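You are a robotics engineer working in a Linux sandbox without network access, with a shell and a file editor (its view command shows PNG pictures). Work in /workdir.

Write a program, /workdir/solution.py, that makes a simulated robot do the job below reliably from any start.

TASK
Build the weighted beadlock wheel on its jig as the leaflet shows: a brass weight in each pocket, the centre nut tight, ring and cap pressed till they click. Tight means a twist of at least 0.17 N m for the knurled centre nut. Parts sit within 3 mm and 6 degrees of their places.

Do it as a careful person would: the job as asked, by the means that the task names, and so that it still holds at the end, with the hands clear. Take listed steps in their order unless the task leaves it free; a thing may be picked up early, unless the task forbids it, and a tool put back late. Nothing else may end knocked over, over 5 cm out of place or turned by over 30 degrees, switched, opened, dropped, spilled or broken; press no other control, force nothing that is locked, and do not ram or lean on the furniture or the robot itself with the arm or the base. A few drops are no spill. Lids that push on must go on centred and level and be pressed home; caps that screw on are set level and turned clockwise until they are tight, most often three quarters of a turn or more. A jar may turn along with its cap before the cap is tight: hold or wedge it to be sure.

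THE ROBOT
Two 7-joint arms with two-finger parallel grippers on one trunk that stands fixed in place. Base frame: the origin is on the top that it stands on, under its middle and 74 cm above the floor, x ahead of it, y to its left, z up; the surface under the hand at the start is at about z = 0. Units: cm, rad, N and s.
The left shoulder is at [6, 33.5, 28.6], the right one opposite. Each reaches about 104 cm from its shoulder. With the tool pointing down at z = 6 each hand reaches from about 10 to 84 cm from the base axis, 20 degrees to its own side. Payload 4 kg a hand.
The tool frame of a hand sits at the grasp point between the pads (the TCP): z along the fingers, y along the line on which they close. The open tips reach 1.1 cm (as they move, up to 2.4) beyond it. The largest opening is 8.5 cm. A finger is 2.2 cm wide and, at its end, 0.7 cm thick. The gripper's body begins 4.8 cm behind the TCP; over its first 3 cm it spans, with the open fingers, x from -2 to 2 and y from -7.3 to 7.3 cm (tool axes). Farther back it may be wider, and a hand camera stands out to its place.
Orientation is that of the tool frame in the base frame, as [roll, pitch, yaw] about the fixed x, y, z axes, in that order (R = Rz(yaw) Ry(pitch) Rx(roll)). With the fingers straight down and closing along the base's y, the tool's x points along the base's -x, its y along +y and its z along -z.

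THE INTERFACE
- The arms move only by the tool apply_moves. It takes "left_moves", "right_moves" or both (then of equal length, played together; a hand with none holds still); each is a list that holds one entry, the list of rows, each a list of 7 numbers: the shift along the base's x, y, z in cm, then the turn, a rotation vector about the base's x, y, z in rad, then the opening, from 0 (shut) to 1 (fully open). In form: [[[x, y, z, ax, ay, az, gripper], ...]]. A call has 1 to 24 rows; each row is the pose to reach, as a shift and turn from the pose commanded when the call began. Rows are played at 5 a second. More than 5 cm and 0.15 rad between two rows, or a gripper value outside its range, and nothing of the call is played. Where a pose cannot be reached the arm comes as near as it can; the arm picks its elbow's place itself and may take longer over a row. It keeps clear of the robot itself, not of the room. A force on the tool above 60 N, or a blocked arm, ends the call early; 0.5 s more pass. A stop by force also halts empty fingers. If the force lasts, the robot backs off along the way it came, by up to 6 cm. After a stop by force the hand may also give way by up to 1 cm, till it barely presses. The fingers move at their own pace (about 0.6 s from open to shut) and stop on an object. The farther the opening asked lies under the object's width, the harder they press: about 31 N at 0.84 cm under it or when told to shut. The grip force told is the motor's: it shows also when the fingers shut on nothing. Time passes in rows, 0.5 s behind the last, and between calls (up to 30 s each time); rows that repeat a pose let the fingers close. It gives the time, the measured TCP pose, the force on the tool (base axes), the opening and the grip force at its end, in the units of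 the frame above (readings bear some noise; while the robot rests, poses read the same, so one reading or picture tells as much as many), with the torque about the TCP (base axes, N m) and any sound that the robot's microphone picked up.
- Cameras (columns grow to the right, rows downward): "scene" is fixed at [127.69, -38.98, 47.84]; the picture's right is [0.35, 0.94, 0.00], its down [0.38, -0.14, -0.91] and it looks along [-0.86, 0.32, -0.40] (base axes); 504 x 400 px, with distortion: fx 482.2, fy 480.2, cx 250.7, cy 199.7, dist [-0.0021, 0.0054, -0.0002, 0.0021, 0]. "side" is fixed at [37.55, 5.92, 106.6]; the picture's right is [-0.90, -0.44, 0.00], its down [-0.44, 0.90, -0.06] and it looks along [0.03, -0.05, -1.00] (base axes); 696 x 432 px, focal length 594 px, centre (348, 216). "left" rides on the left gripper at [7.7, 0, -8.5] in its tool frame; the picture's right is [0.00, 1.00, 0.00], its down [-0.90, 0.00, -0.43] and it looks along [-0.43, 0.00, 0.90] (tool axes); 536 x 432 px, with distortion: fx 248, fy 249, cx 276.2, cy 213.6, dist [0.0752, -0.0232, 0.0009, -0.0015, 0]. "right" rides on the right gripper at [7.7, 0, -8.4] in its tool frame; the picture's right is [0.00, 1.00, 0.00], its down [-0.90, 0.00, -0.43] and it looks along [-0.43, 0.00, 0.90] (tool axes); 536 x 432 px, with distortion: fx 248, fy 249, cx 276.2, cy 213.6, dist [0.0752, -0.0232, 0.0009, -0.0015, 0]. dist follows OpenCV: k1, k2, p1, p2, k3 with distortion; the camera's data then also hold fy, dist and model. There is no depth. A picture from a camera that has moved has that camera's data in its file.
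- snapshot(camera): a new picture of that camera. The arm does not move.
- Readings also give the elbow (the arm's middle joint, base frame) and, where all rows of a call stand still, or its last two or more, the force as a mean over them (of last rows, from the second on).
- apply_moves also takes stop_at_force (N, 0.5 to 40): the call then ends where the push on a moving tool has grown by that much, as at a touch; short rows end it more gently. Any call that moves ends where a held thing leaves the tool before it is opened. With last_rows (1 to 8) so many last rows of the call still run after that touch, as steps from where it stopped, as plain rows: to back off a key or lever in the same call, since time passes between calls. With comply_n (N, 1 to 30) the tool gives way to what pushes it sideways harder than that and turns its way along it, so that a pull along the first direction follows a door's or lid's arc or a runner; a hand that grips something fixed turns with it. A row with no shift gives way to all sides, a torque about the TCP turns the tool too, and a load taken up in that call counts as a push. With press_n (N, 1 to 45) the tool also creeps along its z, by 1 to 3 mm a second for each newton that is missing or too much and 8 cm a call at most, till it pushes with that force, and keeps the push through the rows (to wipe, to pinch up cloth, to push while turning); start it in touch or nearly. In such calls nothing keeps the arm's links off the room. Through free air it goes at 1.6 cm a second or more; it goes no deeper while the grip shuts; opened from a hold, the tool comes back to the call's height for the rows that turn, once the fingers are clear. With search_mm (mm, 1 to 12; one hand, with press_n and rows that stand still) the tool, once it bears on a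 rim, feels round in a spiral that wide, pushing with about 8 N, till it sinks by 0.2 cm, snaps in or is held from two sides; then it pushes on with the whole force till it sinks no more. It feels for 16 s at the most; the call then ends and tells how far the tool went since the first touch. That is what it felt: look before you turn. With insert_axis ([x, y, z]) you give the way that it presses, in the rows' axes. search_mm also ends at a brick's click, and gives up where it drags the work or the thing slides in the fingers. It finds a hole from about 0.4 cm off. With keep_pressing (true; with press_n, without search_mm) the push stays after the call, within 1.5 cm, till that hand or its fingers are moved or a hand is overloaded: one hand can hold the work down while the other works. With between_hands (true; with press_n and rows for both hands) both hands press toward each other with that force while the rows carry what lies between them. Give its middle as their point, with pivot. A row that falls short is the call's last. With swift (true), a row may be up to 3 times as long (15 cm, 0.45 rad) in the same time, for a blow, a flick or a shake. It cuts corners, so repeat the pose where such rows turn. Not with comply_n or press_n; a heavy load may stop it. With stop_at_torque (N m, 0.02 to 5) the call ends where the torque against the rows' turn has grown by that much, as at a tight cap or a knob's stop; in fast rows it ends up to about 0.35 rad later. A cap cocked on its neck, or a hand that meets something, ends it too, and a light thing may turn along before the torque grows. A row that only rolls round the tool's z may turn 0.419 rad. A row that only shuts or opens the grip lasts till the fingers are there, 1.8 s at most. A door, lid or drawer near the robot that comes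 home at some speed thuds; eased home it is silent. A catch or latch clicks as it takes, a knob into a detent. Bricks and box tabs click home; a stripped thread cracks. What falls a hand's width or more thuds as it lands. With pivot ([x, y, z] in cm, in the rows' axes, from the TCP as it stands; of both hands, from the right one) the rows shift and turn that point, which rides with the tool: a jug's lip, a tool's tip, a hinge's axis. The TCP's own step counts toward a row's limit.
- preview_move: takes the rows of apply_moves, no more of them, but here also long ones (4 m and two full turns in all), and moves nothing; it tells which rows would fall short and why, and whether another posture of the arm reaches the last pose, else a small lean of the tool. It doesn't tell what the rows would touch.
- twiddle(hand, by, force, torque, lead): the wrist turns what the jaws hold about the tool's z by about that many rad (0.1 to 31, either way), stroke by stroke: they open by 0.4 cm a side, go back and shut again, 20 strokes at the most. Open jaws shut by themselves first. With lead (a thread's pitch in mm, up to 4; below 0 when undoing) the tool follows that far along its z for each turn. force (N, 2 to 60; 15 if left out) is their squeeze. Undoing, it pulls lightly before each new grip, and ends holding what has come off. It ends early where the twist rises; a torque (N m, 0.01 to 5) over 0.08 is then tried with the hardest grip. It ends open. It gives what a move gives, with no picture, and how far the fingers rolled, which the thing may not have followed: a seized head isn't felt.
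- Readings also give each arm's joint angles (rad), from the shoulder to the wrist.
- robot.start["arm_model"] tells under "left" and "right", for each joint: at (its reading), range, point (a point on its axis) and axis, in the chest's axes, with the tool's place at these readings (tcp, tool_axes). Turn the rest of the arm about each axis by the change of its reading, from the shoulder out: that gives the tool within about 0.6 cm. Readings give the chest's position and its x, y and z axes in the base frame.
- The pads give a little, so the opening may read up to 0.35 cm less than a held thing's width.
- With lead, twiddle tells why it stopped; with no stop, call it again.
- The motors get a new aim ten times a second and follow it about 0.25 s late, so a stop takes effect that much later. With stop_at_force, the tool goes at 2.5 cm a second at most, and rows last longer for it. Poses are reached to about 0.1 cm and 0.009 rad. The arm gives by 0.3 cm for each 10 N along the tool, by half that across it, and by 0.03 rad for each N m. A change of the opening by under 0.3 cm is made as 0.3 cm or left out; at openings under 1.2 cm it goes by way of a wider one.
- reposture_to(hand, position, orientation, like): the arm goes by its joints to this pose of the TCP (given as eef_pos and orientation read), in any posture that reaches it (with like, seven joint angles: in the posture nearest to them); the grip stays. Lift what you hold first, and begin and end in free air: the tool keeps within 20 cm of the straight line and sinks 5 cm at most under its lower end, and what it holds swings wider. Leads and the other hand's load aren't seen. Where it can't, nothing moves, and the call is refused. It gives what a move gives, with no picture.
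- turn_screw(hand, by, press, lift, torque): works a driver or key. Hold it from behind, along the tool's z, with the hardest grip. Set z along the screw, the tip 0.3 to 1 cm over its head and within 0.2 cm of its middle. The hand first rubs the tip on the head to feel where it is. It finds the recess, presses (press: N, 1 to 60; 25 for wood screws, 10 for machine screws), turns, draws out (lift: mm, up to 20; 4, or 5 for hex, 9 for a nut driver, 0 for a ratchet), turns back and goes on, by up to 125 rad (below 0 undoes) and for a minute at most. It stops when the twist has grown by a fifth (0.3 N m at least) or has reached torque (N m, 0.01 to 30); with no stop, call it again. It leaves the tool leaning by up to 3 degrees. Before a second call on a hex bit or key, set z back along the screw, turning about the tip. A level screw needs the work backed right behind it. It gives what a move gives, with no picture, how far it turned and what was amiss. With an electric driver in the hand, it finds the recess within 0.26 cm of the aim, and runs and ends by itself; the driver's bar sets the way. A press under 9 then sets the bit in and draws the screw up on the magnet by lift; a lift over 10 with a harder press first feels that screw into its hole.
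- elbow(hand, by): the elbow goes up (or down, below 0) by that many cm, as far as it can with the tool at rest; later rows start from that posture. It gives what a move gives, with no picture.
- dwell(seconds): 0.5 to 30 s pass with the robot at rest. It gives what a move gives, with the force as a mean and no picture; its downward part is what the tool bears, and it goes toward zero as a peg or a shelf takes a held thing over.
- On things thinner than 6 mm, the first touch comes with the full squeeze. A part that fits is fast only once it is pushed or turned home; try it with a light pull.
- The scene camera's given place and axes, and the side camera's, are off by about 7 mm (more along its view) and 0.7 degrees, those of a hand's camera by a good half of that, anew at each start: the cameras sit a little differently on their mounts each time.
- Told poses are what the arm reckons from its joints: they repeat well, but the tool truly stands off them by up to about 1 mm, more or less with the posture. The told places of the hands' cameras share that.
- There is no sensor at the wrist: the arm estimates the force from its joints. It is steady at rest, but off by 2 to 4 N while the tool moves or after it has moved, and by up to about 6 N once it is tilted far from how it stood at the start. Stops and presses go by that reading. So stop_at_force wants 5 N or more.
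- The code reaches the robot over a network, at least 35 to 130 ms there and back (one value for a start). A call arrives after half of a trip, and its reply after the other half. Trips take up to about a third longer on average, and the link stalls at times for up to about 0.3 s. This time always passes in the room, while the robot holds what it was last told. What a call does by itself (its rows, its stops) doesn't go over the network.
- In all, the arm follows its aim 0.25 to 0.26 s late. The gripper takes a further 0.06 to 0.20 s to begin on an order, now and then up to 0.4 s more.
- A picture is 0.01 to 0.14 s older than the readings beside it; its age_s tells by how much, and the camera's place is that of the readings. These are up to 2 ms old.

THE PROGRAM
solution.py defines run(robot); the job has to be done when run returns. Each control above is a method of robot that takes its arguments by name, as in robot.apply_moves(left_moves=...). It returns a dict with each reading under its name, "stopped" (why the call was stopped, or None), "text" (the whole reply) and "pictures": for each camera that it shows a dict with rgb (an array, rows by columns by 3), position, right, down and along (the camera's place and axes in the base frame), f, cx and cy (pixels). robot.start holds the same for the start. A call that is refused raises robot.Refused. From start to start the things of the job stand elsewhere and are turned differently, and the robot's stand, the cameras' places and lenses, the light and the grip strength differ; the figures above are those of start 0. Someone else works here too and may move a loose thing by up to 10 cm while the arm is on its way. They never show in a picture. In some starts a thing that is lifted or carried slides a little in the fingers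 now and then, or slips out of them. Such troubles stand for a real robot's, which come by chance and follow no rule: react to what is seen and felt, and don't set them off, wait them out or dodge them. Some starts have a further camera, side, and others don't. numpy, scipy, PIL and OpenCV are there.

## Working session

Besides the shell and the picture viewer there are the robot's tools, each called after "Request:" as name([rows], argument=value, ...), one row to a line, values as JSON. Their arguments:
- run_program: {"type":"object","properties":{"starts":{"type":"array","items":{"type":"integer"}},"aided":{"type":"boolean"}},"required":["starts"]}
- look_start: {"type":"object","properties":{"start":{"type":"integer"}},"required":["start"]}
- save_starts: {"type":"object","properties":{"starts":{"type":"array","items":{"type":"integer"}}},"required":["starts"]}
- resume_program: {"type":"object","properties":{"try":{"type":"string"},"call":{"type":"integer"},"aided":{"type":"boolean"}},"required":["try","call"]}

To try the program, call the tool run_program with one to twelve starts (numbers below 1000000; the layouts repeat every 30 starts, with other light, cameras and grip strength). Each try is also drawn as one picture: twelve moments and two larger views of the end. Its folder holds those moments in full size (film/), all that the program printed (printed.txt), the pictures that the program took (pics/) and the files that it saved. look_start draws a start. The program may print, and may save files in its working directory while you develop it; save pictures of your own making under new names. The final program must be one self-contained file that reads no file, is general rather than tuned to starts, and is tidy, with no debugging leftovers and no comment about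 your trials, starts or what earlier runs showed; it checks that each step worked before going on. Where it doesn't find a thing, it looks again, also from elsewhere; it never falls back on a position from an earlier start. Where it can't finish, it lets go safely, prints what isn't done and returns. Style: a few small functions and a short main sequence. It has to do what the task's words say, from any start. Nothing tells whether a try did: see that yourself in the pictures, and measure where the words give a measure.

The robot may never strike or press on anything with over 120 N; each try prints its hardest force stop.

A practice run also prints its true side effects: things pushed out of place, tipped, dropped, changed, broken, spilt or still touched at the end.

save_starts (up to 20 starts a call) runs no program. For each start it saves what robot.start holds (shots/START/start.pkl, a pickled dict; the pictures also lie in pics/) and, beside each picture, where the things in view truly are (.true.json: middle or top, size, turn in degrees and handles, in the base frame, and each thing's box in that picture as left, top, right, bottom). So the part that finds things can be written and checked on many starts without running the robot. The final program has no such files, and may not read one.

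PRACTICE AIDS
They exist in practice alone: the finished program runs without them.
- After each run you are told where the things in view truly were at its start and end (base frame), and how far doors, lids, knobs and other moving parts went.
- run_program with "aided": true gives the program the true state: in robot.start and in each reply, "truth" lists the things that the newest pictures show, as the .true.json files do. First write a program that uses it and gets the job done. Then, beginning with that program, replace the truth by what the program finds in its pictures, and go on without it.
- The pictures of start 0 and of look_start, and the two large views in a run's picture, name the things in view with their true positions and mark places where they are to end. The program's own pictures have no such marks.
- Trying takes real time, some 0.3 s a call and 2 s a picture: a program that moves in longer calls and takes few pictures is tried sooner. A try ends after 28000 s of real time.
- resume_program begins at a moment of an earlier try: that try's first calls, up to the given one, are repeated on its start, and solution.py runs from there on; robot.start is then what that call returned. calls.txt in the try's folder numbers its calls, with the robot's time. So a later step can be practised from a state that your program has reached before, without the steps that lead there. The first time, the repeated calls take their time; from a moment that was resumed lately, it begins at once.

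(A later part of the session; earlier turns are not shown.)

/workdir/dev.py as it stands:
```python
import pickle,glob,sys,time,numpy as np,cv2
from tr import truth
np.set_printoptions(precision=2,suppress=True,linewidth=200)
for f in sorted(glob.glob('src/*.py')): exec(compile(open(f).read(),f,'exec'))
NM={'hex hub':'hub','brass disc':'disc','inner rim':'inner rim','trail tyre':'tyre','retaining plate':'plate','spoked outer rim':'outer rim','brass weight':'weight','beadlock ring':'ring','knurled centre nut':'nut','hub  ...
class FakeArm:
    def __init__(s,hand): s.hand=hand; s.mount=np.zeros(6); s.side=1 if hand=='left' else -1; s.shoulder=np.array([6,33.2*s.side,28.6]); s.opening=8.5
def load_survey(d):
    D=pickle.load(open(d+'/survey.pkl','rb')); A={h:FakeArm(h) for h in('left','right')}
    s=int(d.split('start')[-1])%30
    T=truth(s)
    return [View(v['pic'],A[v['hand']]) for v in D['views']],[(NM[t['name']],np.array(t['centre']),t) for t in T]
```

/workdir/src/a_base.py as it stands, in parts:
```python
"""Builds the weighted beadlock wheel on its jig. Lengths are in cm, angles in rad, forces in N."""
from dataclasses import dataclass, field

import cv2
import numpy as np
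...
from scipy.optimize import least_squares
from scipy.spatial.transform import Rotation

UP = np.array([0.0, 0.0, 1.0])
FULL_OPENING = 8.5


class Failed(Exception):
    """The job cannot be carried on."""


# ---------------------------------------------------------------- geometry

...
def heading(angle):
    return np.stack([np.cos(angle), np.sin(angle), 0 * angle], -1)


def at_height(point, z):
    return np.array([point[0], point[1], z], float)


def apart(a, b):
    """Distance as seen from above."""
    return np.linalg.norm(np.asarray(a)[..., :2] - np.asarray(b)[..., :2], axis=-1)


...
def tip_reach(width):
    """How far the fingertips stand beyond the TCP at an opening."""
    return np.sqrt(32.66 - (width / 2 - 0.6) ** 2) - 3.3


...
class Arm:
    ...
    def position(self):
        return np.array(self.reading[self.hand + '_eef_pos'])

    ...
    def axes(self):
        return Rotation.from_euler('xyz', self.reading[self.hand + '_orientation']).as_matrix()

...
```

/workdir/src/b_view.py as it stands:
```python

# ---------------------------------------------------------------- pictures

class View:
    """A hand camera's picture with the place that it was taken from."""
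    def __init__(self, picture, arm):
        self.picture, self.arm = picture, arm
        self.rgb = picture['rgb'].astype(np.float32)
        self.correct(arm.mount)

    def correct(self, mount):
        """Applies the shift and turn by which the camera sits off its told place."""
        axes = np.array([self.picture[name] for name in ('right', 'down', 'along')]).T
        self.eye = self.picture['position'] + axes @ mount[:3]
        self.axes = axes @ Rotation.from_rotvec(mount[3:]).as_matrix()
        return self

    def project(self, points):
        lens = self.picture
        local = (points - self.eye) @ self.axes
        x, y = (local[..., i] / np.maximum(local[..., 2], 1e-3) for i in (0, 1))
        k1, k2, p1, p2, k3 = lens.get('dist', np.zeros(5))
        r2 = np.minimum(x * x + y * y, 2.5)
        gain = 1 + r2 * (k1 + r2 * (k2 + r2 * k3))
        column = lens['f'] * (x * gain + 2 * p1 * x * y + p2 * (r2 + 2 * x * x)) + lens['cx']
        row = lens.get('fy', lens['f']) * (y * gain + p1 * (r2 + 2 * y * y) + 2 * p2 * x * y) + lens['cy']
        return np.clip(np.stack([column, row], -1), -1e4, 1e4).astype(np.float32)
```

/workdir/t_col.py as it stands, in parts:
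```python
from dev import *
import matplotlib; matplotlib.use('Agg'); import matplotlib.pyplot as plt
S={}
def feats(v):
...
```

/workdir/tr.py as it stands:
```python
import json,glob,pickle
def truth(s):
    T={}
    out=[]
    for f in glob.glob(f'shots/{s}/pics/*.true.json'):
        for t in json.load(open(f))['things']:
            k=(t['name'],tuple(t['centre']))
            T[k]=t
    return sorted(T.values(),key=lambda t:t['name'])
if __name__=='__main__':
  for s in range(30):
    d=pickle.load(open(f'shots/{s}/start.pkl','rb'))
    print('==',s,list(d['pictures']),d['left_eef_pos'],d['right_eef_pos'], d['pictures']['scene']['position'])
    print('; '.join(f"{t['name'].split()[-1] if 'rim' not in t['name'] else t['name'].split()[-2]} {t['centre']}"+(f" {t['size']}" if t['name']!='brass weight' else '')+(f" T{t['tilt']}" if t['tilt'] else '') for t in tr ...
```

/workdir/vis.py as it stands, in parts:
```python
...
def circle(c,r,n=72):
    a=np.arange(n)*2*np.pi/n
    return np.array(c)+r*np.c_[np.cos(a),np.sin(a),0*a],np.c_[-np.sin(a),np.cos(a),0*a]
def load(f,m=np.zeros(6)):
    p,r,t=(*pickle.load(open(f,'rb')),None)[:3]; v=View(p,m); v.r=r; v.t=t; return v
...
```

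```bash
cd /workdir && python3 - <<'E'
s=open('t_col.py').read()
s=s.replace("import matplotlib; matplotlib.use('Agg'); import matplotlib.pyplot as plt\n","")
s=s[:s.index('fig,ax=')]+'''
for n,f in S.items():
    f=np.vstack(f); u=f[:,0]-f[:,2]; g=f[:,0]-f[:,1]; L=f.mean(1); h=f[:,1]-f[:,2]
    P=[2,10,50,90,98]
    print(f'{n:10s}',len(f),'R-B',np.percentile(u,P),'R-G',np.percentile(g,P),'G-B',np.percentile(h,P),'L',np.percentile(L,P))
'''
open('t_col.py','w').write(s)
E
python3 t_col.py; python3 -c "import sklearn" ; python3 -c "import torch"
```

```text
runs/018_start7 [116.11 130.47 137.73] [ 98.56 109.66 116.99] [0.16 0.16 0.16 0.17 0.15 0.17 0.16 0.16 0.16 0.15 0.15 0.16 0.17 0.17 0.16 0.15]
runs/018_start3 [108.81 121.28 130.75] [ 97.21 112.36 122.59] [0.16 0.17 0.17 0.17 0.18 0.17 0.17 0.18 0.21 0.22 0.22 0.21 0.2  0.2  0.23 0.24]
runs/018_start16 [104.15 120.69 129.8 ] [ 94.1  111.98 123.07] [0.2  0.21 0.21 0.21 0.21 0.21 0.2  0.2  0.25 0.25 0.26 0.25 0.23 0.24 0.27 0.26]
runs/018_start24 [137.63 159.33 174.19] [115.81 135.54 151.92] [0.22 0.23 0.23 0.22 0.23 0.22 0.22 0.22 0.25 0.26 0.27 0.25 0.24 0.25 0.26 0.27]
runs/018_start0 [113.07 132.93 146.93] [124.46 143.92 158.41] [0.25 0.23 0.24 0.24 0.24 0.25 0.26 0.25 0.23 0.22 0.23 0.22 0.23 0.22 0.24 0.23 0.23 0.23]
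runs/018_start11 [111.13 125.58 131.95] [100.3  112.43 123.14] [0.16 0.16 0.16 0.16 0.16 0.16 0.16 0.16 0.19 0.19 0.19 0.19 0.18 0.19 0.19 0.2 ]
runs/018_start17 [130.77 159.78 175.41] [128.73 152.78 168.76] [0.28 0.26 0.28 0.27 0.28 0.28 0.29 0.29 0.26 0.26 0.26 0.24 0.26 0.24 0.27 0.26 0.27 0.26]
runs/018_start25 [108.57 129.55 148.15] [ 97.44 117.51 130.6 ] [0.29 0.29 0.3  0.28 0.29 0.3  0.29 0.3  0.28 0.26 0.28 0.27 0.27 0.27 0.28 0.28]
ring       663 R-B [-0.01  0.4   1.27  1.9   2.26] R-G [-0.01  0.29  0.88  1.43  1.69] G-B [-0.01  0.03  0.39  0.62  0.79] L [-1.63 -1.33 -0.68 -0.12  0.14]
disc       699 R-B [0.15 0.64 1.41 1.62 1.76] R-G [0.08 0.15 0.39 0.44 0.47] G-B [0.09 0.48 1.03 1.19 1.36] L [-1.3  -1.11 -0.36  0.49  0.63]
weight     4712 R-B [-0.    0.05  0.71  1.31  1.66] R-G [0.   0.03 0.23 0.36 0.42] G-B [-0.    0.03  0.49  0.95  1.25] L [-1.24 -0.86 -0.25  0.29  0.57]
hub        652 R-B [-2.13 -1.8  -1.02 -0.06  0.04] R-G [-1.21 -0.97 -0.47 -0.01  0.04] G-B [-0.96 -0.84 -0.53 -0.04  0.01] L [-1.63 -1.34 -0.71 -0.1   0.04]
cap        705 R-B [0.02 0.34 1.92 2.18 2.41] R-G [0.01 0.32 1.56 1.75 1.92] G-B [-0.01  0.02  0.36  0.46  0.58] L [-1.7  -1.4  -0.87 -0.1   0.09]
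inner rim  908 R-B [0.07 0.21 0.26 0.3  0.35] R-G [0.04 0.12 0.15 0.18 0.2 ] G-B [0.03 0.07 0.1  0.13 0.16] L [-1.01 -0.53 -0.01  0.56  0.77]
nut        609 R-B [-0.1  -0.02  0.14  0.24  0.3 ] R-G [-0.05 -0.    0.11  0.18  0.25] G-B [-0.09 -0.03  0.02  0.07  0.11] L [-2.58 -1.9  -1.06 -0.22  0.11]
plate      704 R-B [0.05 0.23 0.31 0.33 0.35] R-G [0.04 0.13 0.16 0.18 0.19] G-B [0.02 0.11 0.14 0.16 0.17] L [-0.23  0.12  0.38  0.5   0.58]
outer rim  608 R-B [-0.05  0.01  0.22  0.28  0.31] R-G [-0.04  0.01  0.13  0.17  0.18] G-B [-0.02  0.    0.09  0.12  0.14] L [-1.22 -0.73 -0.14  0.63  0.82]
tyre       650 R-B [0.17 0.25 0.3  0.36 0.4 ] R-G [0.08 0.12 0.17 0.21 0.24] G-B [0.05 0.09 0.13 0.18 0.21] L [-1.67 -1.6  -1.45 -1.34 -1.13]
mat        5704 R-B [-0.03 -0.01  0.02  0.37  0.93] R-G [-0.02 -0.01  0.01  0.2   0.38] G-B [-0.02 -0.01  0.01  0.18  0.54] L [-0.77 -0.21  0.02  0.17  0.35]
block      108 R-B [0.76 0.79 0.88 0.97 1.06] R-G [0.34 0.35 0.38 0.41 0.42] G-B [0.41 0.43 0.5  0.58 0.61] L [-0.14 -0.09  0.03  0.14  0.22]
rest       72 R-B [0.8  0.83 0.96 1.03 1.06] R-G [0.33 0.35 0.38 0.4  0.53] G-B [0.47 0.48 0.57 0.63 0.63] L [-0.44 -0.33 -0.16  0.07  0.11]Traceback (most recent call last):
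  File "<string>", line 1, in <module>
    import sklearn
ModuleNotFoundError: No module named 'sklearn'
Traceback (most recent call last):
  File "<string>", line 1, in <module>
    import torch
ModuleNotFoundError: No module named 'torch'
```

```bash
cd /workdir && cat >> src/b_view.py <<'E'
    def sample(self, image, pixels):
        flat = pixels.reshape(-1, pixels.shape[-2], 2).astype(np.float32)
        values = cv2.remap(image, flat, None, cv2.INTER_LINEAR)
        return values.reshape(pixels.shape[:-1] + image.shape[2:])

    @cached_property
    def colours(self):
        """How well each pixel suits each of COLOURS, judged against the blue of the mat."""
        log = np.log(cv2.GaussianBlur(self.rgb, (0, 0), 0.6) + 8)
        top = log[:CLEAR_ROWS].reshape(-1, 3)
        blueness = top[:, 2] - top[:, 0]
        matlike = (blueness > 0.15) & (blueness < 0.8) & (top.mean(1) > 4.2)
        r, g, b = np.moveaxis(log - np.median(top[matlike] if matlike.any() else top, 0), -1, 0)
        warmth, light = r - b, (r + g + b) / 3
        brass = ramp(g - b - 1.5 * (r - g), 0.03, 0.18) * ramp(warmth, 0.35, 0.6)
        red = ramp(r - g, 0.5, 0.8)
        wood = ramp(warmth, 0.55, 0.75) * (1 - brass) * (1 - red)
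        blue = ramp(warmth, -0.25, -0.6)
        mat = ramp(abs(warmth), 0.16, 0.09) * ramp(light, -1.0, -0.7)
        grey = ramp(warmth, 0.6, 0.45) * (1 - blue) * (1 - mat) * (1 - brass)
        maps = mat, brass, wood, red, blue, grey * ramp(light, -0.3, -0.6), grey * ramp(light, -0.6, -0.3)
        return dict(zip(COLOURS, (m.astype(np.float32) for m in maps)))


def ramp(values, zero, one):
    return np.clip((values - zero) / (one - zero), 0, 1)


def overlay(views, grid, z):
    """The views' mean opinion on the colour at each grid point, were it at height z."""
    points = (grid + z * UP).astype(np.float32)
    sums, total = dict.fromkeys(COLOURS, 0), 1e-3
    for view in views:
        pixels = view.project(points)
        ray = points - view.eye
        weight = (abs(ray[..., 2]) / 40) * (1600 / (ray * ray).sum(-1)) ** 1.5
        weight *= view.sample(np.ones_like(view.rgb[:CLEAR_ROWS, :, 0]), pixels) > 0.99
        total = total + weight
        for name in COLOURS:
            sums[name] = sums[name] + weight * view.sample(view.colours[name], pixels)
    return {name: (sums[name] / total).astype(np.float32) for name in COLOURS}

E
python3 - <<'E'
s=open('/workdir/src/a_base.py').read()
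s=s.replace("from dataclasses import dataclass, field\n","from dataclasses import dataclass, field\nfrom functools import cached_property\n")
s=s.replace("FULL_OPENING = 8.5\n","FULL_OPENING = 8.5\nCLEAR_ROWS = 245  # picture rows above the fingers\nCOLOURS = 'mat', 'brass', 'wood', 'red', 'blue', 'dark', 'pale'\nCELL = 0.25\nGRID = np.stack(np.meshgrid(np.arange(-8, 96, CELL), np.arange(-72, 72, CELL), 0, indexing='ij'), -1)[:, :, 0]\n")
open('/workdir/src/a_base.py','w').write(s)
E
cat > t_ov.py <<'E'
from dev import *
PAL=dict(mat=(170,130,100),brass=(0,255,255),wood=(30,110,200),red=(0,0,255),blue=(255,0,0),dark=(0,90,0),pale=(255,255,255))
def paint(M): return np.clip(sum(M[k][...,None]*np.array(c) for k,c in PAL.items()),0,255).astype(np.uint8)[::-1,::-1]
if __name__=='__main__':
    ims=[]
    for d in sys.argv[1:]:
        V,T=load_survey(d); t=time.time(); ims.append(paint(overlay(V,GRID,1.0))); print(time.time()-t)
    cv2.imwrite('pics/a.png',np.vstack([np.hstack(ims[i:i+3]) for i in range(0,len(ims),3)]))
E
python3 t_ov.py runs/018_start{0,24,3,7,16,17}
```

```text
0.5495195388793945
0.41620302200317383
0.39452099800109863
0.37946200370788574
0.4287848472595215
0.49785590171813965
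```

View /workdir/pics/a.png

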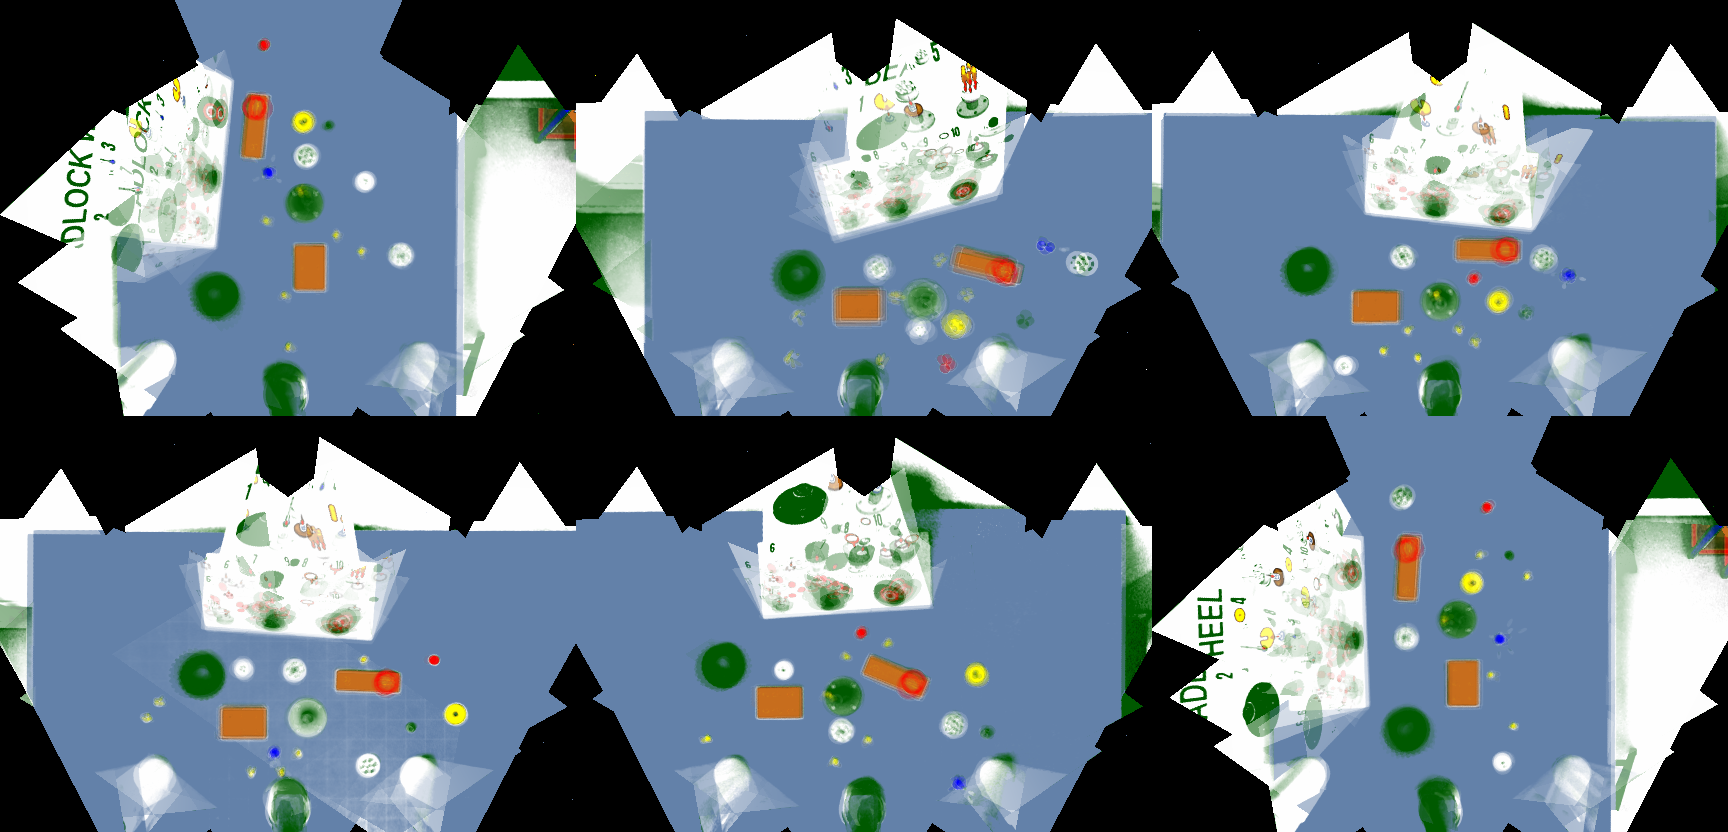

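```bash
cd /workdir && cat > t_mast.py <<'E'
from dev import *
ims=[]
def plane(v,o,ex,ey,a0,a1,b0,b1,res=0.06):
    A,B=np.meshgrid(np.arange(a0,a1,res),np.arange(b1,b0,-res))
    im=v.sample(v.rgb,v.project(np.array(o)+A[...,None]*np.array(ex)+B[...,None]*np.array(ey)))
    im=np.clip(255*(im/255)**0.6,0,255).astype(np.uint8)[:,:,::-1].copy()
    for a in range(int(np.ceil(a0/2))*2,int(a1),2): cv2.putText(im,str(a),(int((a-a0)/res)-5,12),0,.35,(0,255,255)); 
    for b in range(int(np.ceil(b0/2))*2,int(b1),2): cv2.putText(im,str(b),(0,int((b1-b)/res)+4),0,.35,(0,255,255))
    for a in range(int(np.ceil(a0/2))*2,int(a1),2):
        for b in range(int(np.ceil(b0/2))*2,int(b1),2): cv2.circle(im,(int((a-a0)/res),int((b1-b)/res)),1,(0,0,255),-1)
    return im
best=[]
for s in range(30):
    d=pickle.load(open(f'shots/{s}/start.pkl','rb')); best.append((abs(d['pictures']['scene']['position'][0]),s))
V,T=load_survey('runs/018_start7')
for _,s in sorted(best)[:1]:
    d=pickle.load(open(f'shots/{s}/start.pkl','rb')); v=View(d['pictures']['scene'],FakeArm('left')); print(s,v.eye)
    ims.append(plane(v,[0,0,0],[1,0,0],[0,0,1],-12,12,-2,26))
ims.append(plane(V[3],[0,0,10.5],[0,1,0],[1,0,0],-12,12,-14,14))
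ims.append(plane(V[4],[0,0,10.5],[0,1,0],[1,0,0],-12,12,-14,14))
d=pickle.load(open(f'shots/0/start.pkl','rb')); v=View(d['pictures']['scene'],FakeArm('left'))
ims.append(plane(v,[0,0,0],[0,1,0],[0,0,1],-12,12,-2,26))
cv2.imwrite('pics/a.png',np.hstack(ims))
E
python3 t_mast.py
```

```text
12 [-2.29 83.36 44.42]
```

View /workdir/pics/a.png

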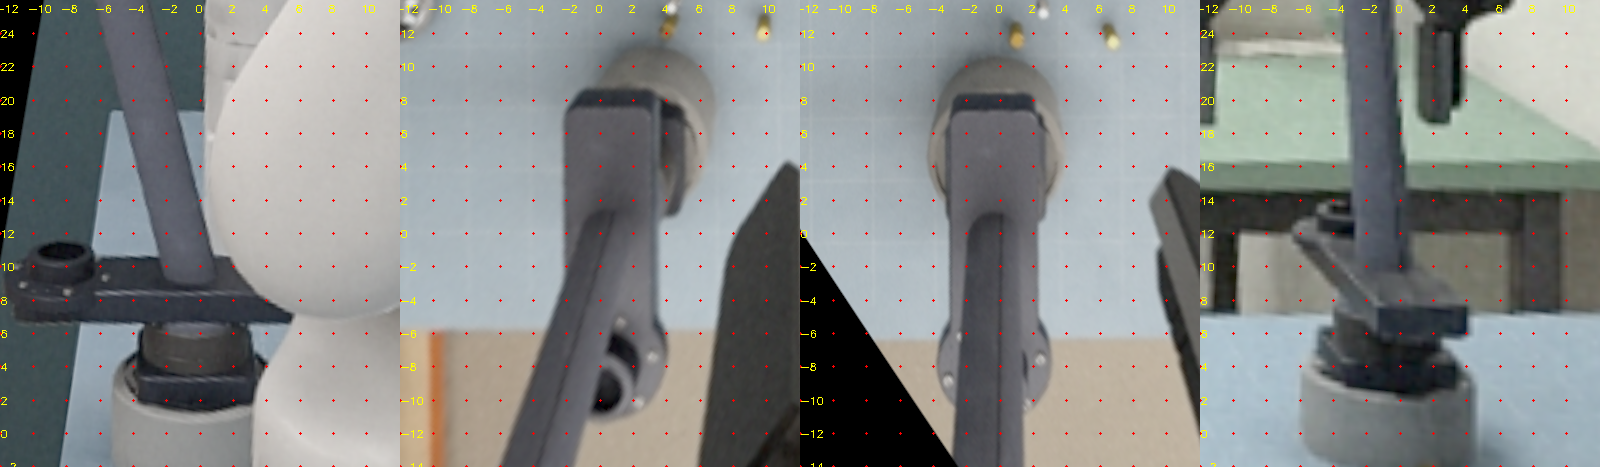

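```bash
cd /workdir && python3 - <<'E'
s=open('src/a_base.py').read()
s=s.replace('''

class Failed(Exception):
    """The job cannot be carried on."""
''','''

@dataclass
class Part:
    colours: tuple      # the colours that it may show
    profile: list       # stacked tubes: inner radius, outer radius, bottom, top
    signs: list         # how it shows from above: colours, height, inner radius, outer radius
    width: float = 0.0  # between the pads
    tip: float = 0.0    # height of the fingertips over its underside
    floor: float = 0.1  # the lowest that a corner of a leaning finger may come
    seat: float = 0.0   # height of its underside in the wheel

    @property
    def radius(self):
        return max(tube[1] for tube in self.profile)

    @property
    def height(self):
        return max(tube[3] for tube in self.profile)


GREY = 'dark', 'pale'
PARTS = {
    'jig': Part(GREY, [(0, 4.8, 0, 0.8), (0, 1.6, 0.8, 3.0)],
                [(GREY, 0.8, 2, 4.5), (GREY, 2.6, 0, 1.5), (('mat',), 0.8, 5.2, 6)]),
    'hub': Part(('blue',), [(0, 0.75, 0, 0.8), (0, 1.2, 0.8, 1.1), (0, 0.7, 1.1, 3.1), (0, 0.37, 3.1, 7.8)],
                [(('blue',), 0.8, 0, 0.7)], 1.4, 1.3, 1.2, 2.2),
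    'disc': Part(('brass',), [(0.73, 2.5, 0, 0.7)], [(('brass',), 0.8, 1, 2.3)], 5.0, 0.15, 0.1, 3.3),
    'inner rim': Part(GREY, [(0.73, 2.85, 0, 0.4), (0.73, 2.33, 0.4, 1.8)],
                      [(('pale',), 0.8, 2.2, 2.7), (GREY, 1.6, 0, 2.2), (('mat',), 0, 3.5, 4.2)], 4.7, 0.7, 0.5, 4.0),
    'weight': Part(('brass',), [(0, 0.55, 0, 2.2)], [(('brass',), 1.6, 0, 0.4)], 1.1, 1.4, 0.9, 4.4),
    'plate': Part(('pale',), [(0.4, 2.3, 0, 0.25), (0.4, 0.8, 0.25, 1.1)],
                  [(('pale',), 0, 0.8, 2), (('mat',), 0, 2.6, 3)], 1.6, 0.4, 0.33, 6.6),
    'tyre': Part(GREY, [(2.45, 5.4, 0, 3.8)], [(('dark',), 3.8, 2.8, 5.2), (('mat',), 0, 7.5, 8.5)],
                 3.15, 2.75, 1.5, 4.4),
    'outer rim': Part(GREY, [(2.0, 2.85, 0.4, 0.8), (2.0, 2.2, 0.8, 1.25), (0.4, 1.08, 0, 1.2)],
                      [(('pale',), 0.8, 2.2, 2.7), (GREY, 0.8, 0, 1), (('mat',), 0, 3.5, 4.2)], 5.7, 0.45, 0.1, 7.8),
    'ring': Part(('red',), [(2.2, 2.85, 0, 0.5)], [(('red',), 2.6, 2.2, 2.85)], 5.7, 0.1, 0.1, 8.7),
    'nut': Part(GREY, [(0.39, 1.2, 0, 1.05), (0.39, 0.75, 1.05, 1.5)],
                [(('dark',), 0.8, 0, 1), (('mat',), 0, 2, 2.6)], 2.4, 0.2, 0.1, 9.7),
    'cap': Part(('red',), [(0, 1.15, 0, 1.1)], [(('red',), 0.8, 0, 1), (('mat',), 0, 2, 2.6)], 2.3, 0.3, 0.1, 10.1),
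}


@dataclass(eq=False)
class Thing:
    name: str
    position: np.ndarray  # the middle of its underside
    axis: np.ndarray = field(default_factory=UP.copy)
    quality: float = 0.0

    @property
    def part(self):
        return PARTS[self.name]

    @property
    def middle(self):
        return self.position + self.axis * self.part.height / 2

    @property
    def frame(self):
        return Rotation.align_vectors([self.axis], [UP])[0].as_matrix()


class Failed(Exception):
    """The job cannot be carried on."""
''')
open('src/a_base.py','w').write(s)
s=open('src/b_view.py').read()
s=s.replace('''        top = log[:CLEAR_ROWS].reshape(-1, 3)
        blueness = top[:, 2] - top[:, 0]
        matlike = (blueness > 0.15) & (blueness < 0.8) & (top.mean(1) > 4.2)
        r, g, b = np.moveaxis(log - np.median(top[matlike] if matlike.any() else top, 0), -1, 0)
''','''        top = log[:CLEAR_ROWS:3, ::3].reshape(-1, 3)
        top = top[top.mean(1) >= min(4.2, np.median(top.mean(1)))]
        blueness = top[:, 2] - top[:, 0]
        matlike = abs(blueness - np.percentile(blueness, 85, method='lower')) < 0.1
        r, g, b = np.moveaxis(log - np.median(top[matlike], 0), -1, 0)
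''')
open('src/b_view.py','w').write(s)
E
cat > src/c_survey.py <<'E'

# ---------------------------------------------------------------- the table as a whole

def ring_mean(image, inner, outer):
    steps = np.arange(-int(outer / CELL), int(outer / CELL) + 1) * CELL
    radius = np.hypot(*np.meshgrid(steps, steps))
    kernel = ((radius >= inner) & (radius <= outer)).astype(np.float32)
    return cv2.filter2D(image, -1, kernel / kernel.sum())


def clearing(free):
    """Each cell's distance from the nearest cell that is not free."""
    return ndimage.distance_transform_edt(free) * CELL


def cell(points):
    index = np.rint((np.asarray(points)[..., :2] - GRID[0, 0, :2]) / CELL).astype(int)
    return tuple(np.moveaxis(np.clip(index, 0, np.array(GRID.shape[:2]) - 1), -1, 0))


class Survey:
    """What a set of views from high up shows: the mat, the wood, what stands tall, likely places of parts."""

    def __init__(self, views):
        self.layers = {z: overlay(views, GRID, z) for z in (0, 0.8, 1.6, 2.6, 3.8)}
        self.mat = self.layers[0]['mat'] > 0.3
        robot = (apart(GRID, [0, 0]) < 5.8) | (apart(abs(GRID), [6, 33.2]) < 5.2) | (GRID[..., 0] < -3)
        self.tall = (clearing(clearing(~self.mat) <= 8) < 11.5) & ~self.mat
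        self.table = ~self.tall & ~robot
        self.wood = self.table & (self.layers[0.8]['wood'] + self.layers[1.6]['wood'] > 1)

    def likeness(self, signs):
        score = self.table.astype(np.float32)
        for colours, z, inner, outer in signs:
            score *= ring_mean(sum(self.layers[z][colour] for colour in colours), inner, outer)
        return score

    def candidates(self, name, count):
        """The likeliest places of a part, best first, each with its score."""
        score, found = self.likeness(PARTS[name].signs), []
        for _ in range(count):
            best = np.unravel_index(score.argmax(), score.shape)
            found.append(Thing(name, GRID[best].copy(), quality=float(score[best])))
            score[apart(GRID, GRID[best]) < PARTS[name].radius + 1] = 0
        return found

E
cat > t_det.py <<'E'
from dev import *
for d in sys.argv[1:]:
    V,T=load_survey(d); t=time.time(); S=Survey(V); print(d,round(time.time()-t,1))
    for n in PARTS:
        C=S.candidates(n,9 if n=='weight' else 3); o=[]
        for c in C:
            e,m=min(((apart(c.position,p),m) for m,p,_ in T if m!='leaflet'))
            o.append(f"{c.quality:.2f} "+(f"OK{e:.1f}" if m==n and e<2 else f"{m}" if e<3 else f"{c.position[:2].round()}"))
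        print('  ',n,' | '.join(o))
E
python3 t_det.py runs/018_start{0,24,7,17}
```

```text
runs/018_start0 2.1
   jig 0.92 [45. -4.] | 0.45 tyre | 0.38 [74. 18.]
   hub 0.98 OK0.2 | 0.31 [56. 44.] | 0.19 [ 68. -71.]
   disc 0.90 OK0.1 | 0.24 [74. 27.] | 0.21 [62. -4.]
   inner rim 0.77 OK0.1 | 0.75 outer rim | 0.45 plate
   weight 0.99 [74. 28.] | 0.99 disc | 0.95 disc | 0.94 disc | 0.87 disc | 0.84 disc | 0.60 OK0.1 | 0.57 OK0.4 | 0.56 OK0.3
   plate 0.81 OK0.3 | 0.43 inner rim | 0.39 outer rim
   tyre 0.93 OK0.1 | 0.49 [45. -4.] | 0.36 [6. 2.]
   outer rim 0.76 OK0.2 | 0.76 inner rim | 0.49 plate
   ring 0.73 OK0.3 | 0.17 [64.  7.] | 0.16 [73.  9.]
   nut 0.76 OK0.4 | 0.44 [25. 14.] | 0.43 [3. 5.]
   cap 0.80 OK0.1 | 0.19 [71.  6.] | 0.19 [72.  9.]
runs/018_start24 1.7
   jig 0.64 [ 21. -15.] | 0.42 tyre | 0.34 [30. 15.]
   hub 0.51 OK1.1 | 0.48 OK1.3 | 0.19 [74.  7.]
   disc 0.58 OK0.6 | 0.24 disc | 0.20 [ 16. -26.]
   inner rim 0.45 OK0.6 | 0.42 outer rim | 0.29 [69. 51.]
   weight 0.89 disc | 0.73 disc | 0.66 disc | 0.65 disc | 0.47 disc | 0.43 disc | 0.41 disc | 0.41 OK0.8 | 0.39 disc
   plate 0.51 OK0.6 | 0.44 inner rim | 0.40 [ 65. -40.]
   tyre 0.83 OK0.4 | 0.32 [ 21. -14.] | 0.24 weight
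   outer rim 0.53 inner rim | 0.52 OK1.0 | 0.36 plate
   ring 0.45 OK1.1 | 0.18 ring | 0.17 [ 31. -38.]
   nut 0.45 OK0.6 | 0.37 [32. 15.] | 0.37 [28. 12.]
   cap 0.40 OK0.8 | 0.24 OK1.4 | 0.21 [ 26. -35.]
runs/018_start7 1.6
   jig 0.95 [20. -5.] | 0.45 tyre | 0.31 [35. 20.]
   hub 0.95 OK0.1 | 0.11 [78. -9.] | 0.07 hub
   disc 0.99 OK0.1 | 0.24 [ 21. -46.] | 0.23 [ 25. -42.]
   inner rim 0.84 outer rim | 0.75 OK0.2 | 0.37 plate
   weight 1.00 disc | 1.00 disc | 1.00 disc | 1.00 disc | 0.99 disc | 0.87 disc | 0.80 OK0.0 | 0.56 OK0.3 | 0.50 OK0.1
   plate 0.74 OK0.1 | 0.46 outer rim | 0.41 inner rim
   tyre 0.86 OK0.2 | 0.37 [20. -4.] | 0.27 weight
   outer rim 0.84 OK0.3 | 0.76 inner rim | 0.44 plate
   ring 0.84 OK0.2 | 0.17 [ 28. -20.] | 0.17 [ 32. -28.]
   nut 0.91 OK0.1 | 0.47 [ 11. -36.] | 0.43 [ 68. -24.]
   cap 0.94 OK0.2 | 0.21 ring | 0.19 [ 27. -26.]
runs/018_start17 1.9
   jig 0.91 [45. -4.] | 0.44 tyre | 0.35 [21.  7.]
   hub 0.98 OK0.2 | 0.17 [ 65. -68.] | 0.13 [ 67. -70.]
   disc 0.81 OK0.1 | 0.20 [51. -8.] | 0.17 [54. -4.]
   inner rim 0.63 OK0.3 | 0.46 outer rim | 0.36 plate
   weight 0.98 OK0.5 | 0.93 disc | 0.82 disc | 0.71 OK0.2 | 0.70 disc | 0.70 disc | 0.69 OK0.1 | 0.67 OK0.3 | 0.58 OK0.1
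   plate 0.86 OK0.1 | 0.43 inner rim | 0.36 outer rim
   tyre 0.92 OK0.5 | 0.49 weight | 0.32 [6. 1.]
   outer rim 0.64 inner rim | 0.48 OK0.3 | 0.43 plate
   ring 0.64 OK0.3 | 0.15 [65. 11.] | 0.15 [59.  5.]
   nut 0.86 OK0.1 | 0.42 [22.  6.] | 0.41 [21.  4.]
   cap 0.82 OK0.2 | 0.19 [65.  9.] | 0.16 [63. 11.]
```

```bash
cd /workdir && cat > src/d_fit.py <<'E'

# ---------------------------------------------------------------- fitting a part's shape to close views

def circle(radius, z, spacing):
    count = int(np.clip(2 * np.pi * radius / spacing, 6, 160))
    angles = np.arange(count) * 2 * np.pi / count
    return radius * heading(angles) + z * UP, heading(angles + np.pi / 2)


def in_sight(thing, view, local):
    """Which points of a thing neither it nor the fingers hide from the camera."""
    eye = (view.eye - thing.position) @ thing.frame
    rays = (eye - local) / np.linalg.norm(eye - local, axis=1, keepdims=True)
    path = local[:, None] + rays[:, None] * np.geomspace(0.1, 7, 45)[:, None]
    radius, z = np.hypot(path[..., 0], path[..., 1]), path[..., 2]
    hidden = hand_gap(thing.position + path @ thing.frame.T, *view.hand, slice(3)) < 0.15
    for inner, outer, bottom, top in thing.part.profile:
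        hidden |= (radius >= inner + 0.02 * (inner > 0)) & (radius < outer - 0.02) & (z > bottom) & (z < top)
    pixels = view.project(thing.position + local @ thing.frame.T)
    return ~hidden.any(1) & (pixels > 4).all(1) & (pixels < np.array(view.rgb.shape[1::-1]) - 5).all(1)


def outline(thing, view):
    """The edges of a thing that a view should show: points from its position, and their normals in the picture."""
    eye = (view.eye - thing.position) @ thing.frame
    lines = []
    for inner, outer, bottom, top in thing.part.profile:
        lines += [circle(outer, top, 0.15), circle(outer, bottom, 0.3)] + [circle(inner, top, 0.15)] * (inner > 0)
        if np.hypot(*eye[:2]) > 2 * outer:
            z = np.arange(bottom + 0.15, top - 0.1, 0.15)[:, None]
            for turn in np.array([-1, 1]) * np.arccos(outer / np.hypot(*eye[:2])):
                lines.append((outer * heading(np.arctan2(eye[1], eye[0]) + turn) + z * UP, 0 * z + UP))
    local, tangents = map(np.vstack, zip(*lines))
    seen = in_sight(thing, view, local)
    points, tangents = local[seen] @ thing.frame.T, tangents[seen] @ thing.frame.T
    along = view.project(thing.position + points + 0.05 * tangents) - view.project(thing.position + points)
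    return points, along[:, ::-1] * [1, -1] / (np.linalg.norm(along, axis=1, keepdims=True) + 1e-9)


def skin(thing, view):
    """Points on the faces of a thing that a view should show, from its position."""
    local = np.vstack([circle(radius, z, 0.4)[0] for inner, outer, bottom, top in thing.part.profile
                       for radius, z in (((inner + outer) / 2, top), (outer, (bottom + top) / 2))])
    return local[in_sight(thing, view, local)] @ thing.frame.T


def contrast(view, pixels, normals):
    """How much more the picture changes across an edge than along it."""
    def change(step):
        return np.linalg.norm(view.sample(view.tone, pixels + step) - view.sample(view.tone, pixels - step), axis=-1)
    return np.maximum(change(normals) - change(normals[..., ::-1] * [1, -1]), 0)


def nearest_edges(view, points, normals, reach):
    """For each point the strongest edge within reach pixels, and its strength."""
    steps = np.arange(-reach, reach + 0.01, 0.25)
    pixels = view.project(points)
    strength = contrast(view, pixels[:, None] + normals[:, None] * steps[:, None], normals[:, None])
    strength = ndimage.gaussian_filter1d(strength, 1.5, axis=1)
    peak = np.clip(strength.argmax(1), 1, len(steps) - 2)
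    before, top, after = (strength[np.arange(len(peak)), peak + i] for i in (-1, 0, 1))
    offset = steps[peak] + 0.125 * np.clip((after - before) / (2 * top - before - after + 1e-9), -2, 2)
    return pixels + normals * offset[:, None], top * (top >= np.maximum(before, after))


def match(thing, views, shifts):
    """How well edges and colour agree with the views, for each of some shifts of a thing."""
    edges, hues = [np.zeros((len(shifts), 1))], [np.zeros((len(shifts), 1))]
    origins = (thing.position + shifts)[:, None]
    for view in views:
        (points, normals), faces = outline(thing, view), skin(thing, view)
        if len(points) and len(faces):
            strength = contrast(view, view.project(origins + points), normals)
            edges.append(strength / (strength + EDGE))
            hues.append(view.sample(sum(view.colours[c] for c in thing.part.colours), view.project(origins + faces)))
    return np.hstack(edges).mean(1) * np.hstack(hues).mean(1)


def sweep(thing, views, steps, span):
    """The best fitting pose on a grid of shifts round a thing."""
    counts = [np.arange(-int(s / 0.12), int(s / 0.12) + 1) * 0.12 for s in span]
    shifts = np.stack(np.meshgrid(*counts), -1).reshape(-1, len(span)) @ np.array(steps)
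    score = match(thing, views, shifts)
    return Thing(thing.name, thing.position + shifts[score.argmax()], thing.axis, score.max())


def refine(thing, views, shifts, turns=()):
    """Draws a thing's outline onto the edges nearby, by the given shifts and turns about its middle."""
    shifts, turns = np.reshape(shifts, (-1, 3)), np.reshape(turns, (-1, 3))

    def moved(x, points):
        turn = Rotation.from_rotvec(x[len(shifts):] @ turns / 2)
        return thing.middle + x[:len(shifts)] @ shifts + turn.apply(points - thing.middle)

    def errors(x):
        return np.concatenate([x] + [((view.project(moved(x, points)) - pixels) * normals).sum(1) * trust
                                     for view, points, normals, pixels, trust in pairs])

    for reach in (2.5, 1.5, 1.5):
        pairs = []
        for view in views:
            points, normals = outline(thing, view)
            if len(points):
                pixels, strength = nearest_edges(view, thing.position + points, normals, reach)
                pairs.append((view, thing.position + points, normals, pixels, strength / (strength + EDGE)))
        x = least_squares(errors, np.zeros(len(shifts) + len(turns)), loss='soft_l1', f_scale=0.2).x
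        position, ahead = moved(x, np.array([thing.position, thing.position + thing.axis]))
        thing = Thing(thing.name, position, ahead - position)
    thing.quality = match(thing, views, np.zeros((1, 3)))[0]
    return thing


def calibrate(arm, views, jig):
    """Finds how the hand's camera sits, and where this arm has the jig, from the far rim of the jig's base."""
    rim, tangents = circle(4.8, 0.8, 0.25)

    def errors(x):
        return np.concatenate([x[:3] * 0.75, x[3:6] * 40] + [
            ((view.correct(x[:6]).project(at_height(x[6:], 0) + points) - pixels) * normals).sum(1)
            for view, points, normals, pixels in pairs])

    x = np.r_[arm.mount, jig[:2]]
    for reach in (16, 10, 6, 3, 2):
        pairs, centre = [], at_height(x[6:], 0)
        for view in views:
            pixels = view.correct(x[:6]).project(centre + rim)
            normals = (view.project(centre + rim + 0.05 * tangents) - pixels)[:, ::-1] * [1, -1]
            normals /= np.linalg.norm(normals, axis=1, keepdims=True) + 1e-9
            pixels, strength = nearest_edges(view, centre + rim, normals, reach)
            use = (strength > EDGE / 2) & (((view.eye - centre - rim) * rim)[:, :2].sum(1) < 0)
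            use &= in_sight(Thing('jig', centre), view, rim)
            pairs.append((view, rim[use], normals[use], pixels[use]))
        x = least_squares(errors, x, loss='soft_l1', f_scale=0.3, x_scale=[1, 1, 1, 0.05, 0.05, 0.05, 1, 1]).x
    return x[:6], at_height(x[6:], 0), np.median(abs(errors(x)))

E
cat > src/e_plan.py <<'E'

# ---------------------------------------------------------------- keeping clear

def hand_gap(points, position, axes, opening, which=slice(None)):
    """Distance of points from the hand, taken as boxes that run on backward from their fronts."""
    half, tip = opening / 2, tip_reach(opening)
    boxes = [(-1.1, 1.1, half, half + 0.7, tip), (-1.1, 1.1, half, half + 1.3, tip - 0.6),
             (-2, 2, half, half + 3, tip - 3.7), (-2, 2, 0, 7.3, -4.8), (-4.6, 4.6, 0, 4.6, -7.8),
             (0, 10, 0, 2.5, -6.5), (-6.5, 0, 0, 3, -12), (-9, 9, 0, 4.6, -17)]
    x, y, z = np.moveaxis((points - position) @ axes, -1, 0)
    gaps = []
    for back, front, inner, outer, end in boxes[which]:
        out = np.array([np.maximum(back - x, x - front), np.maximum(inner - abs(y), abs(y) - outer), z - end])
        gaps.append(np.linalg.norm(np.maximum(out, 0), axis=0) + np.minimum(out.max(0), 0))
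    return np.min(gaps, 0)


def balls(points, radius):
    return np.c_[points, np.full(len(points), radius)]


def balls_of(thing):
    """A thing as small balls: x, y, z, radius."""
    local = np.vstack([circle(radius, z, 0.3)[0] for inner, outer, bottom, top in thing.part.profile
                       for radius, z in [(r, top) for r in np.arange(outer, inner, -0.8)]
                       + [(outer, z) for z in np.arange(bottom, top, 0.7)]])
    return balls(thing.position + local @ thing.frame.T, 0)


def robot_balls():
    """The mast with its foot and plate, and the two arms' columns."""
    foot = np.vstack([circle(4.2, z, 0.6)[0] for z in (1, 2, 3.2)] + [circle(3.3, z, 0.6)[0] for z in (5, 7)])
    plate = np.array([[x, y, 9.5] for x in np.arange(-9, 6.6, 0.7) for y in np.linspace(-1.8, 1.8, 7)])
    pole = np.linspace([0, 0, 10], [-15, 0, 70], 40)
    columns = np.vstack([np.linspace([6, y, 0], [6, y, 22], 15) for y in (-33.2, 33.2)])
    return np.vstack([balls(foot, 1), balls(plate, 1.3), balls(pole, 2), balls(columns, 4.9)])


def scenery_balls(survey, jig):
    """The wooden pieces, and what stands tall as a slope that rises away from the jig like the leaflet."""
    cells = GRID[::4, ::4][survey.tall[::4, ::4]]
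    toward = (jig - cells) / np.linalg.norm(jig - cells, axis=1, keepdims=True)
    depth = sum(survey.tall[cell(cells + toward * step)] for step in range(16))
    wood = GRID[::2, ::2][survey.wood[::2, ::2]]
    return np.vstack([balls(cells + 1.7 * depth[:, None] * UP, 0.5), balls(wood + 1.9 * UP, 0.3)])


def links(arm, position, axes):
    """Shoulder, elbow and wrist for a pose of the hand, or None where it is out of reach."""
    wrist = position - 31 * axes[:, 2]
    span = np.linalg.norm(wrist - arm.shoulder)
    if not 25.6 < span < 72.3:
        return None
    along = (wrist - arm.shoulder) / span
    across = UP - along * along[2]
    part = (42.1 ** 2 - 31.4 ** 2 + span ** 2) / (2 * span)
    return arm.shoulder, arm.shoulder + part * along + np.sqrt(42.1 ** 2 - part ** 2) * across / np.linalg.norm(across), wrist


def link_points(joints):
    return np.vstack([np.linspace(a, b, 9)[1:] for a, b in zip(joints, joints[1:])])


def room(arm, position, axes, opening, obstacles):
    """The least gap that hand and arm leave to the obstacles, up to 3 cm; below 0 if out of reach."""
    joints = links(arm, position, axes)
    if joints is None:
        return -9.0
    near = obstacles[apart(obstacles, position - 8 * axes[:, 2]) < 20]
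    high = obstacles[(obstacles[:, 2] > 15) & (apart(obstacles, arm.shoulder) > 1)][::2]
    return min(np.min(hand_gap(near[:, :3], position, axes, opening) - near[:, 3], initial=3),
               np.min(cdist(link_points(joints), high[:, :3]) - high[:, 3] - 5, initial=3))

E
python3 - <<'E'
s=open('/workdir/src/a_base.py').read()
s=s.replace("from scipy.spatial.transform","from scipy.spatial.distance import cdist\nfrom scipy.spatial.transform")
s=s.replace("CELL = 0.25\n","EDGE = 1.0  # contrast of a faint edge\nCELL = 0.25\n")
s=s.replace("""    @property
    def frame(self):""","""    @cached_property
    def frame(self):""")
open('/workdir/src/a_base.py','w').write(s)
s=open('/workdir/src/b_view.py').read()
s=s.replace("""        self.correct(arm.mount)
""","""        self.tone = np.sqrt(cv2.GaussianBlur(self.rgb, (0, 0), 0.7) + 4)
        self.hand = arm.position, arm.axes, arm.opening
        self.correct(arm.mount)
""")
s=s.replace("return np.clip(np.stack([column, row], -1), -1e4, 1e4).astype(np.float32)","return np.clip(np.stack([column, row], -1), -1e4, 1e4)")
s=s.replace("""    return {name: (sums[name] / total).astype(np.float32) for name in COLOURS}""","""    return {name: (sums[name] / (total + 0.3 * (name != 'mat'))).astype(np.float32) for name in COLOURS}""")
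open('/workdir/src/b_view.py','w').write(s)
E
```

```text
(no output)
```

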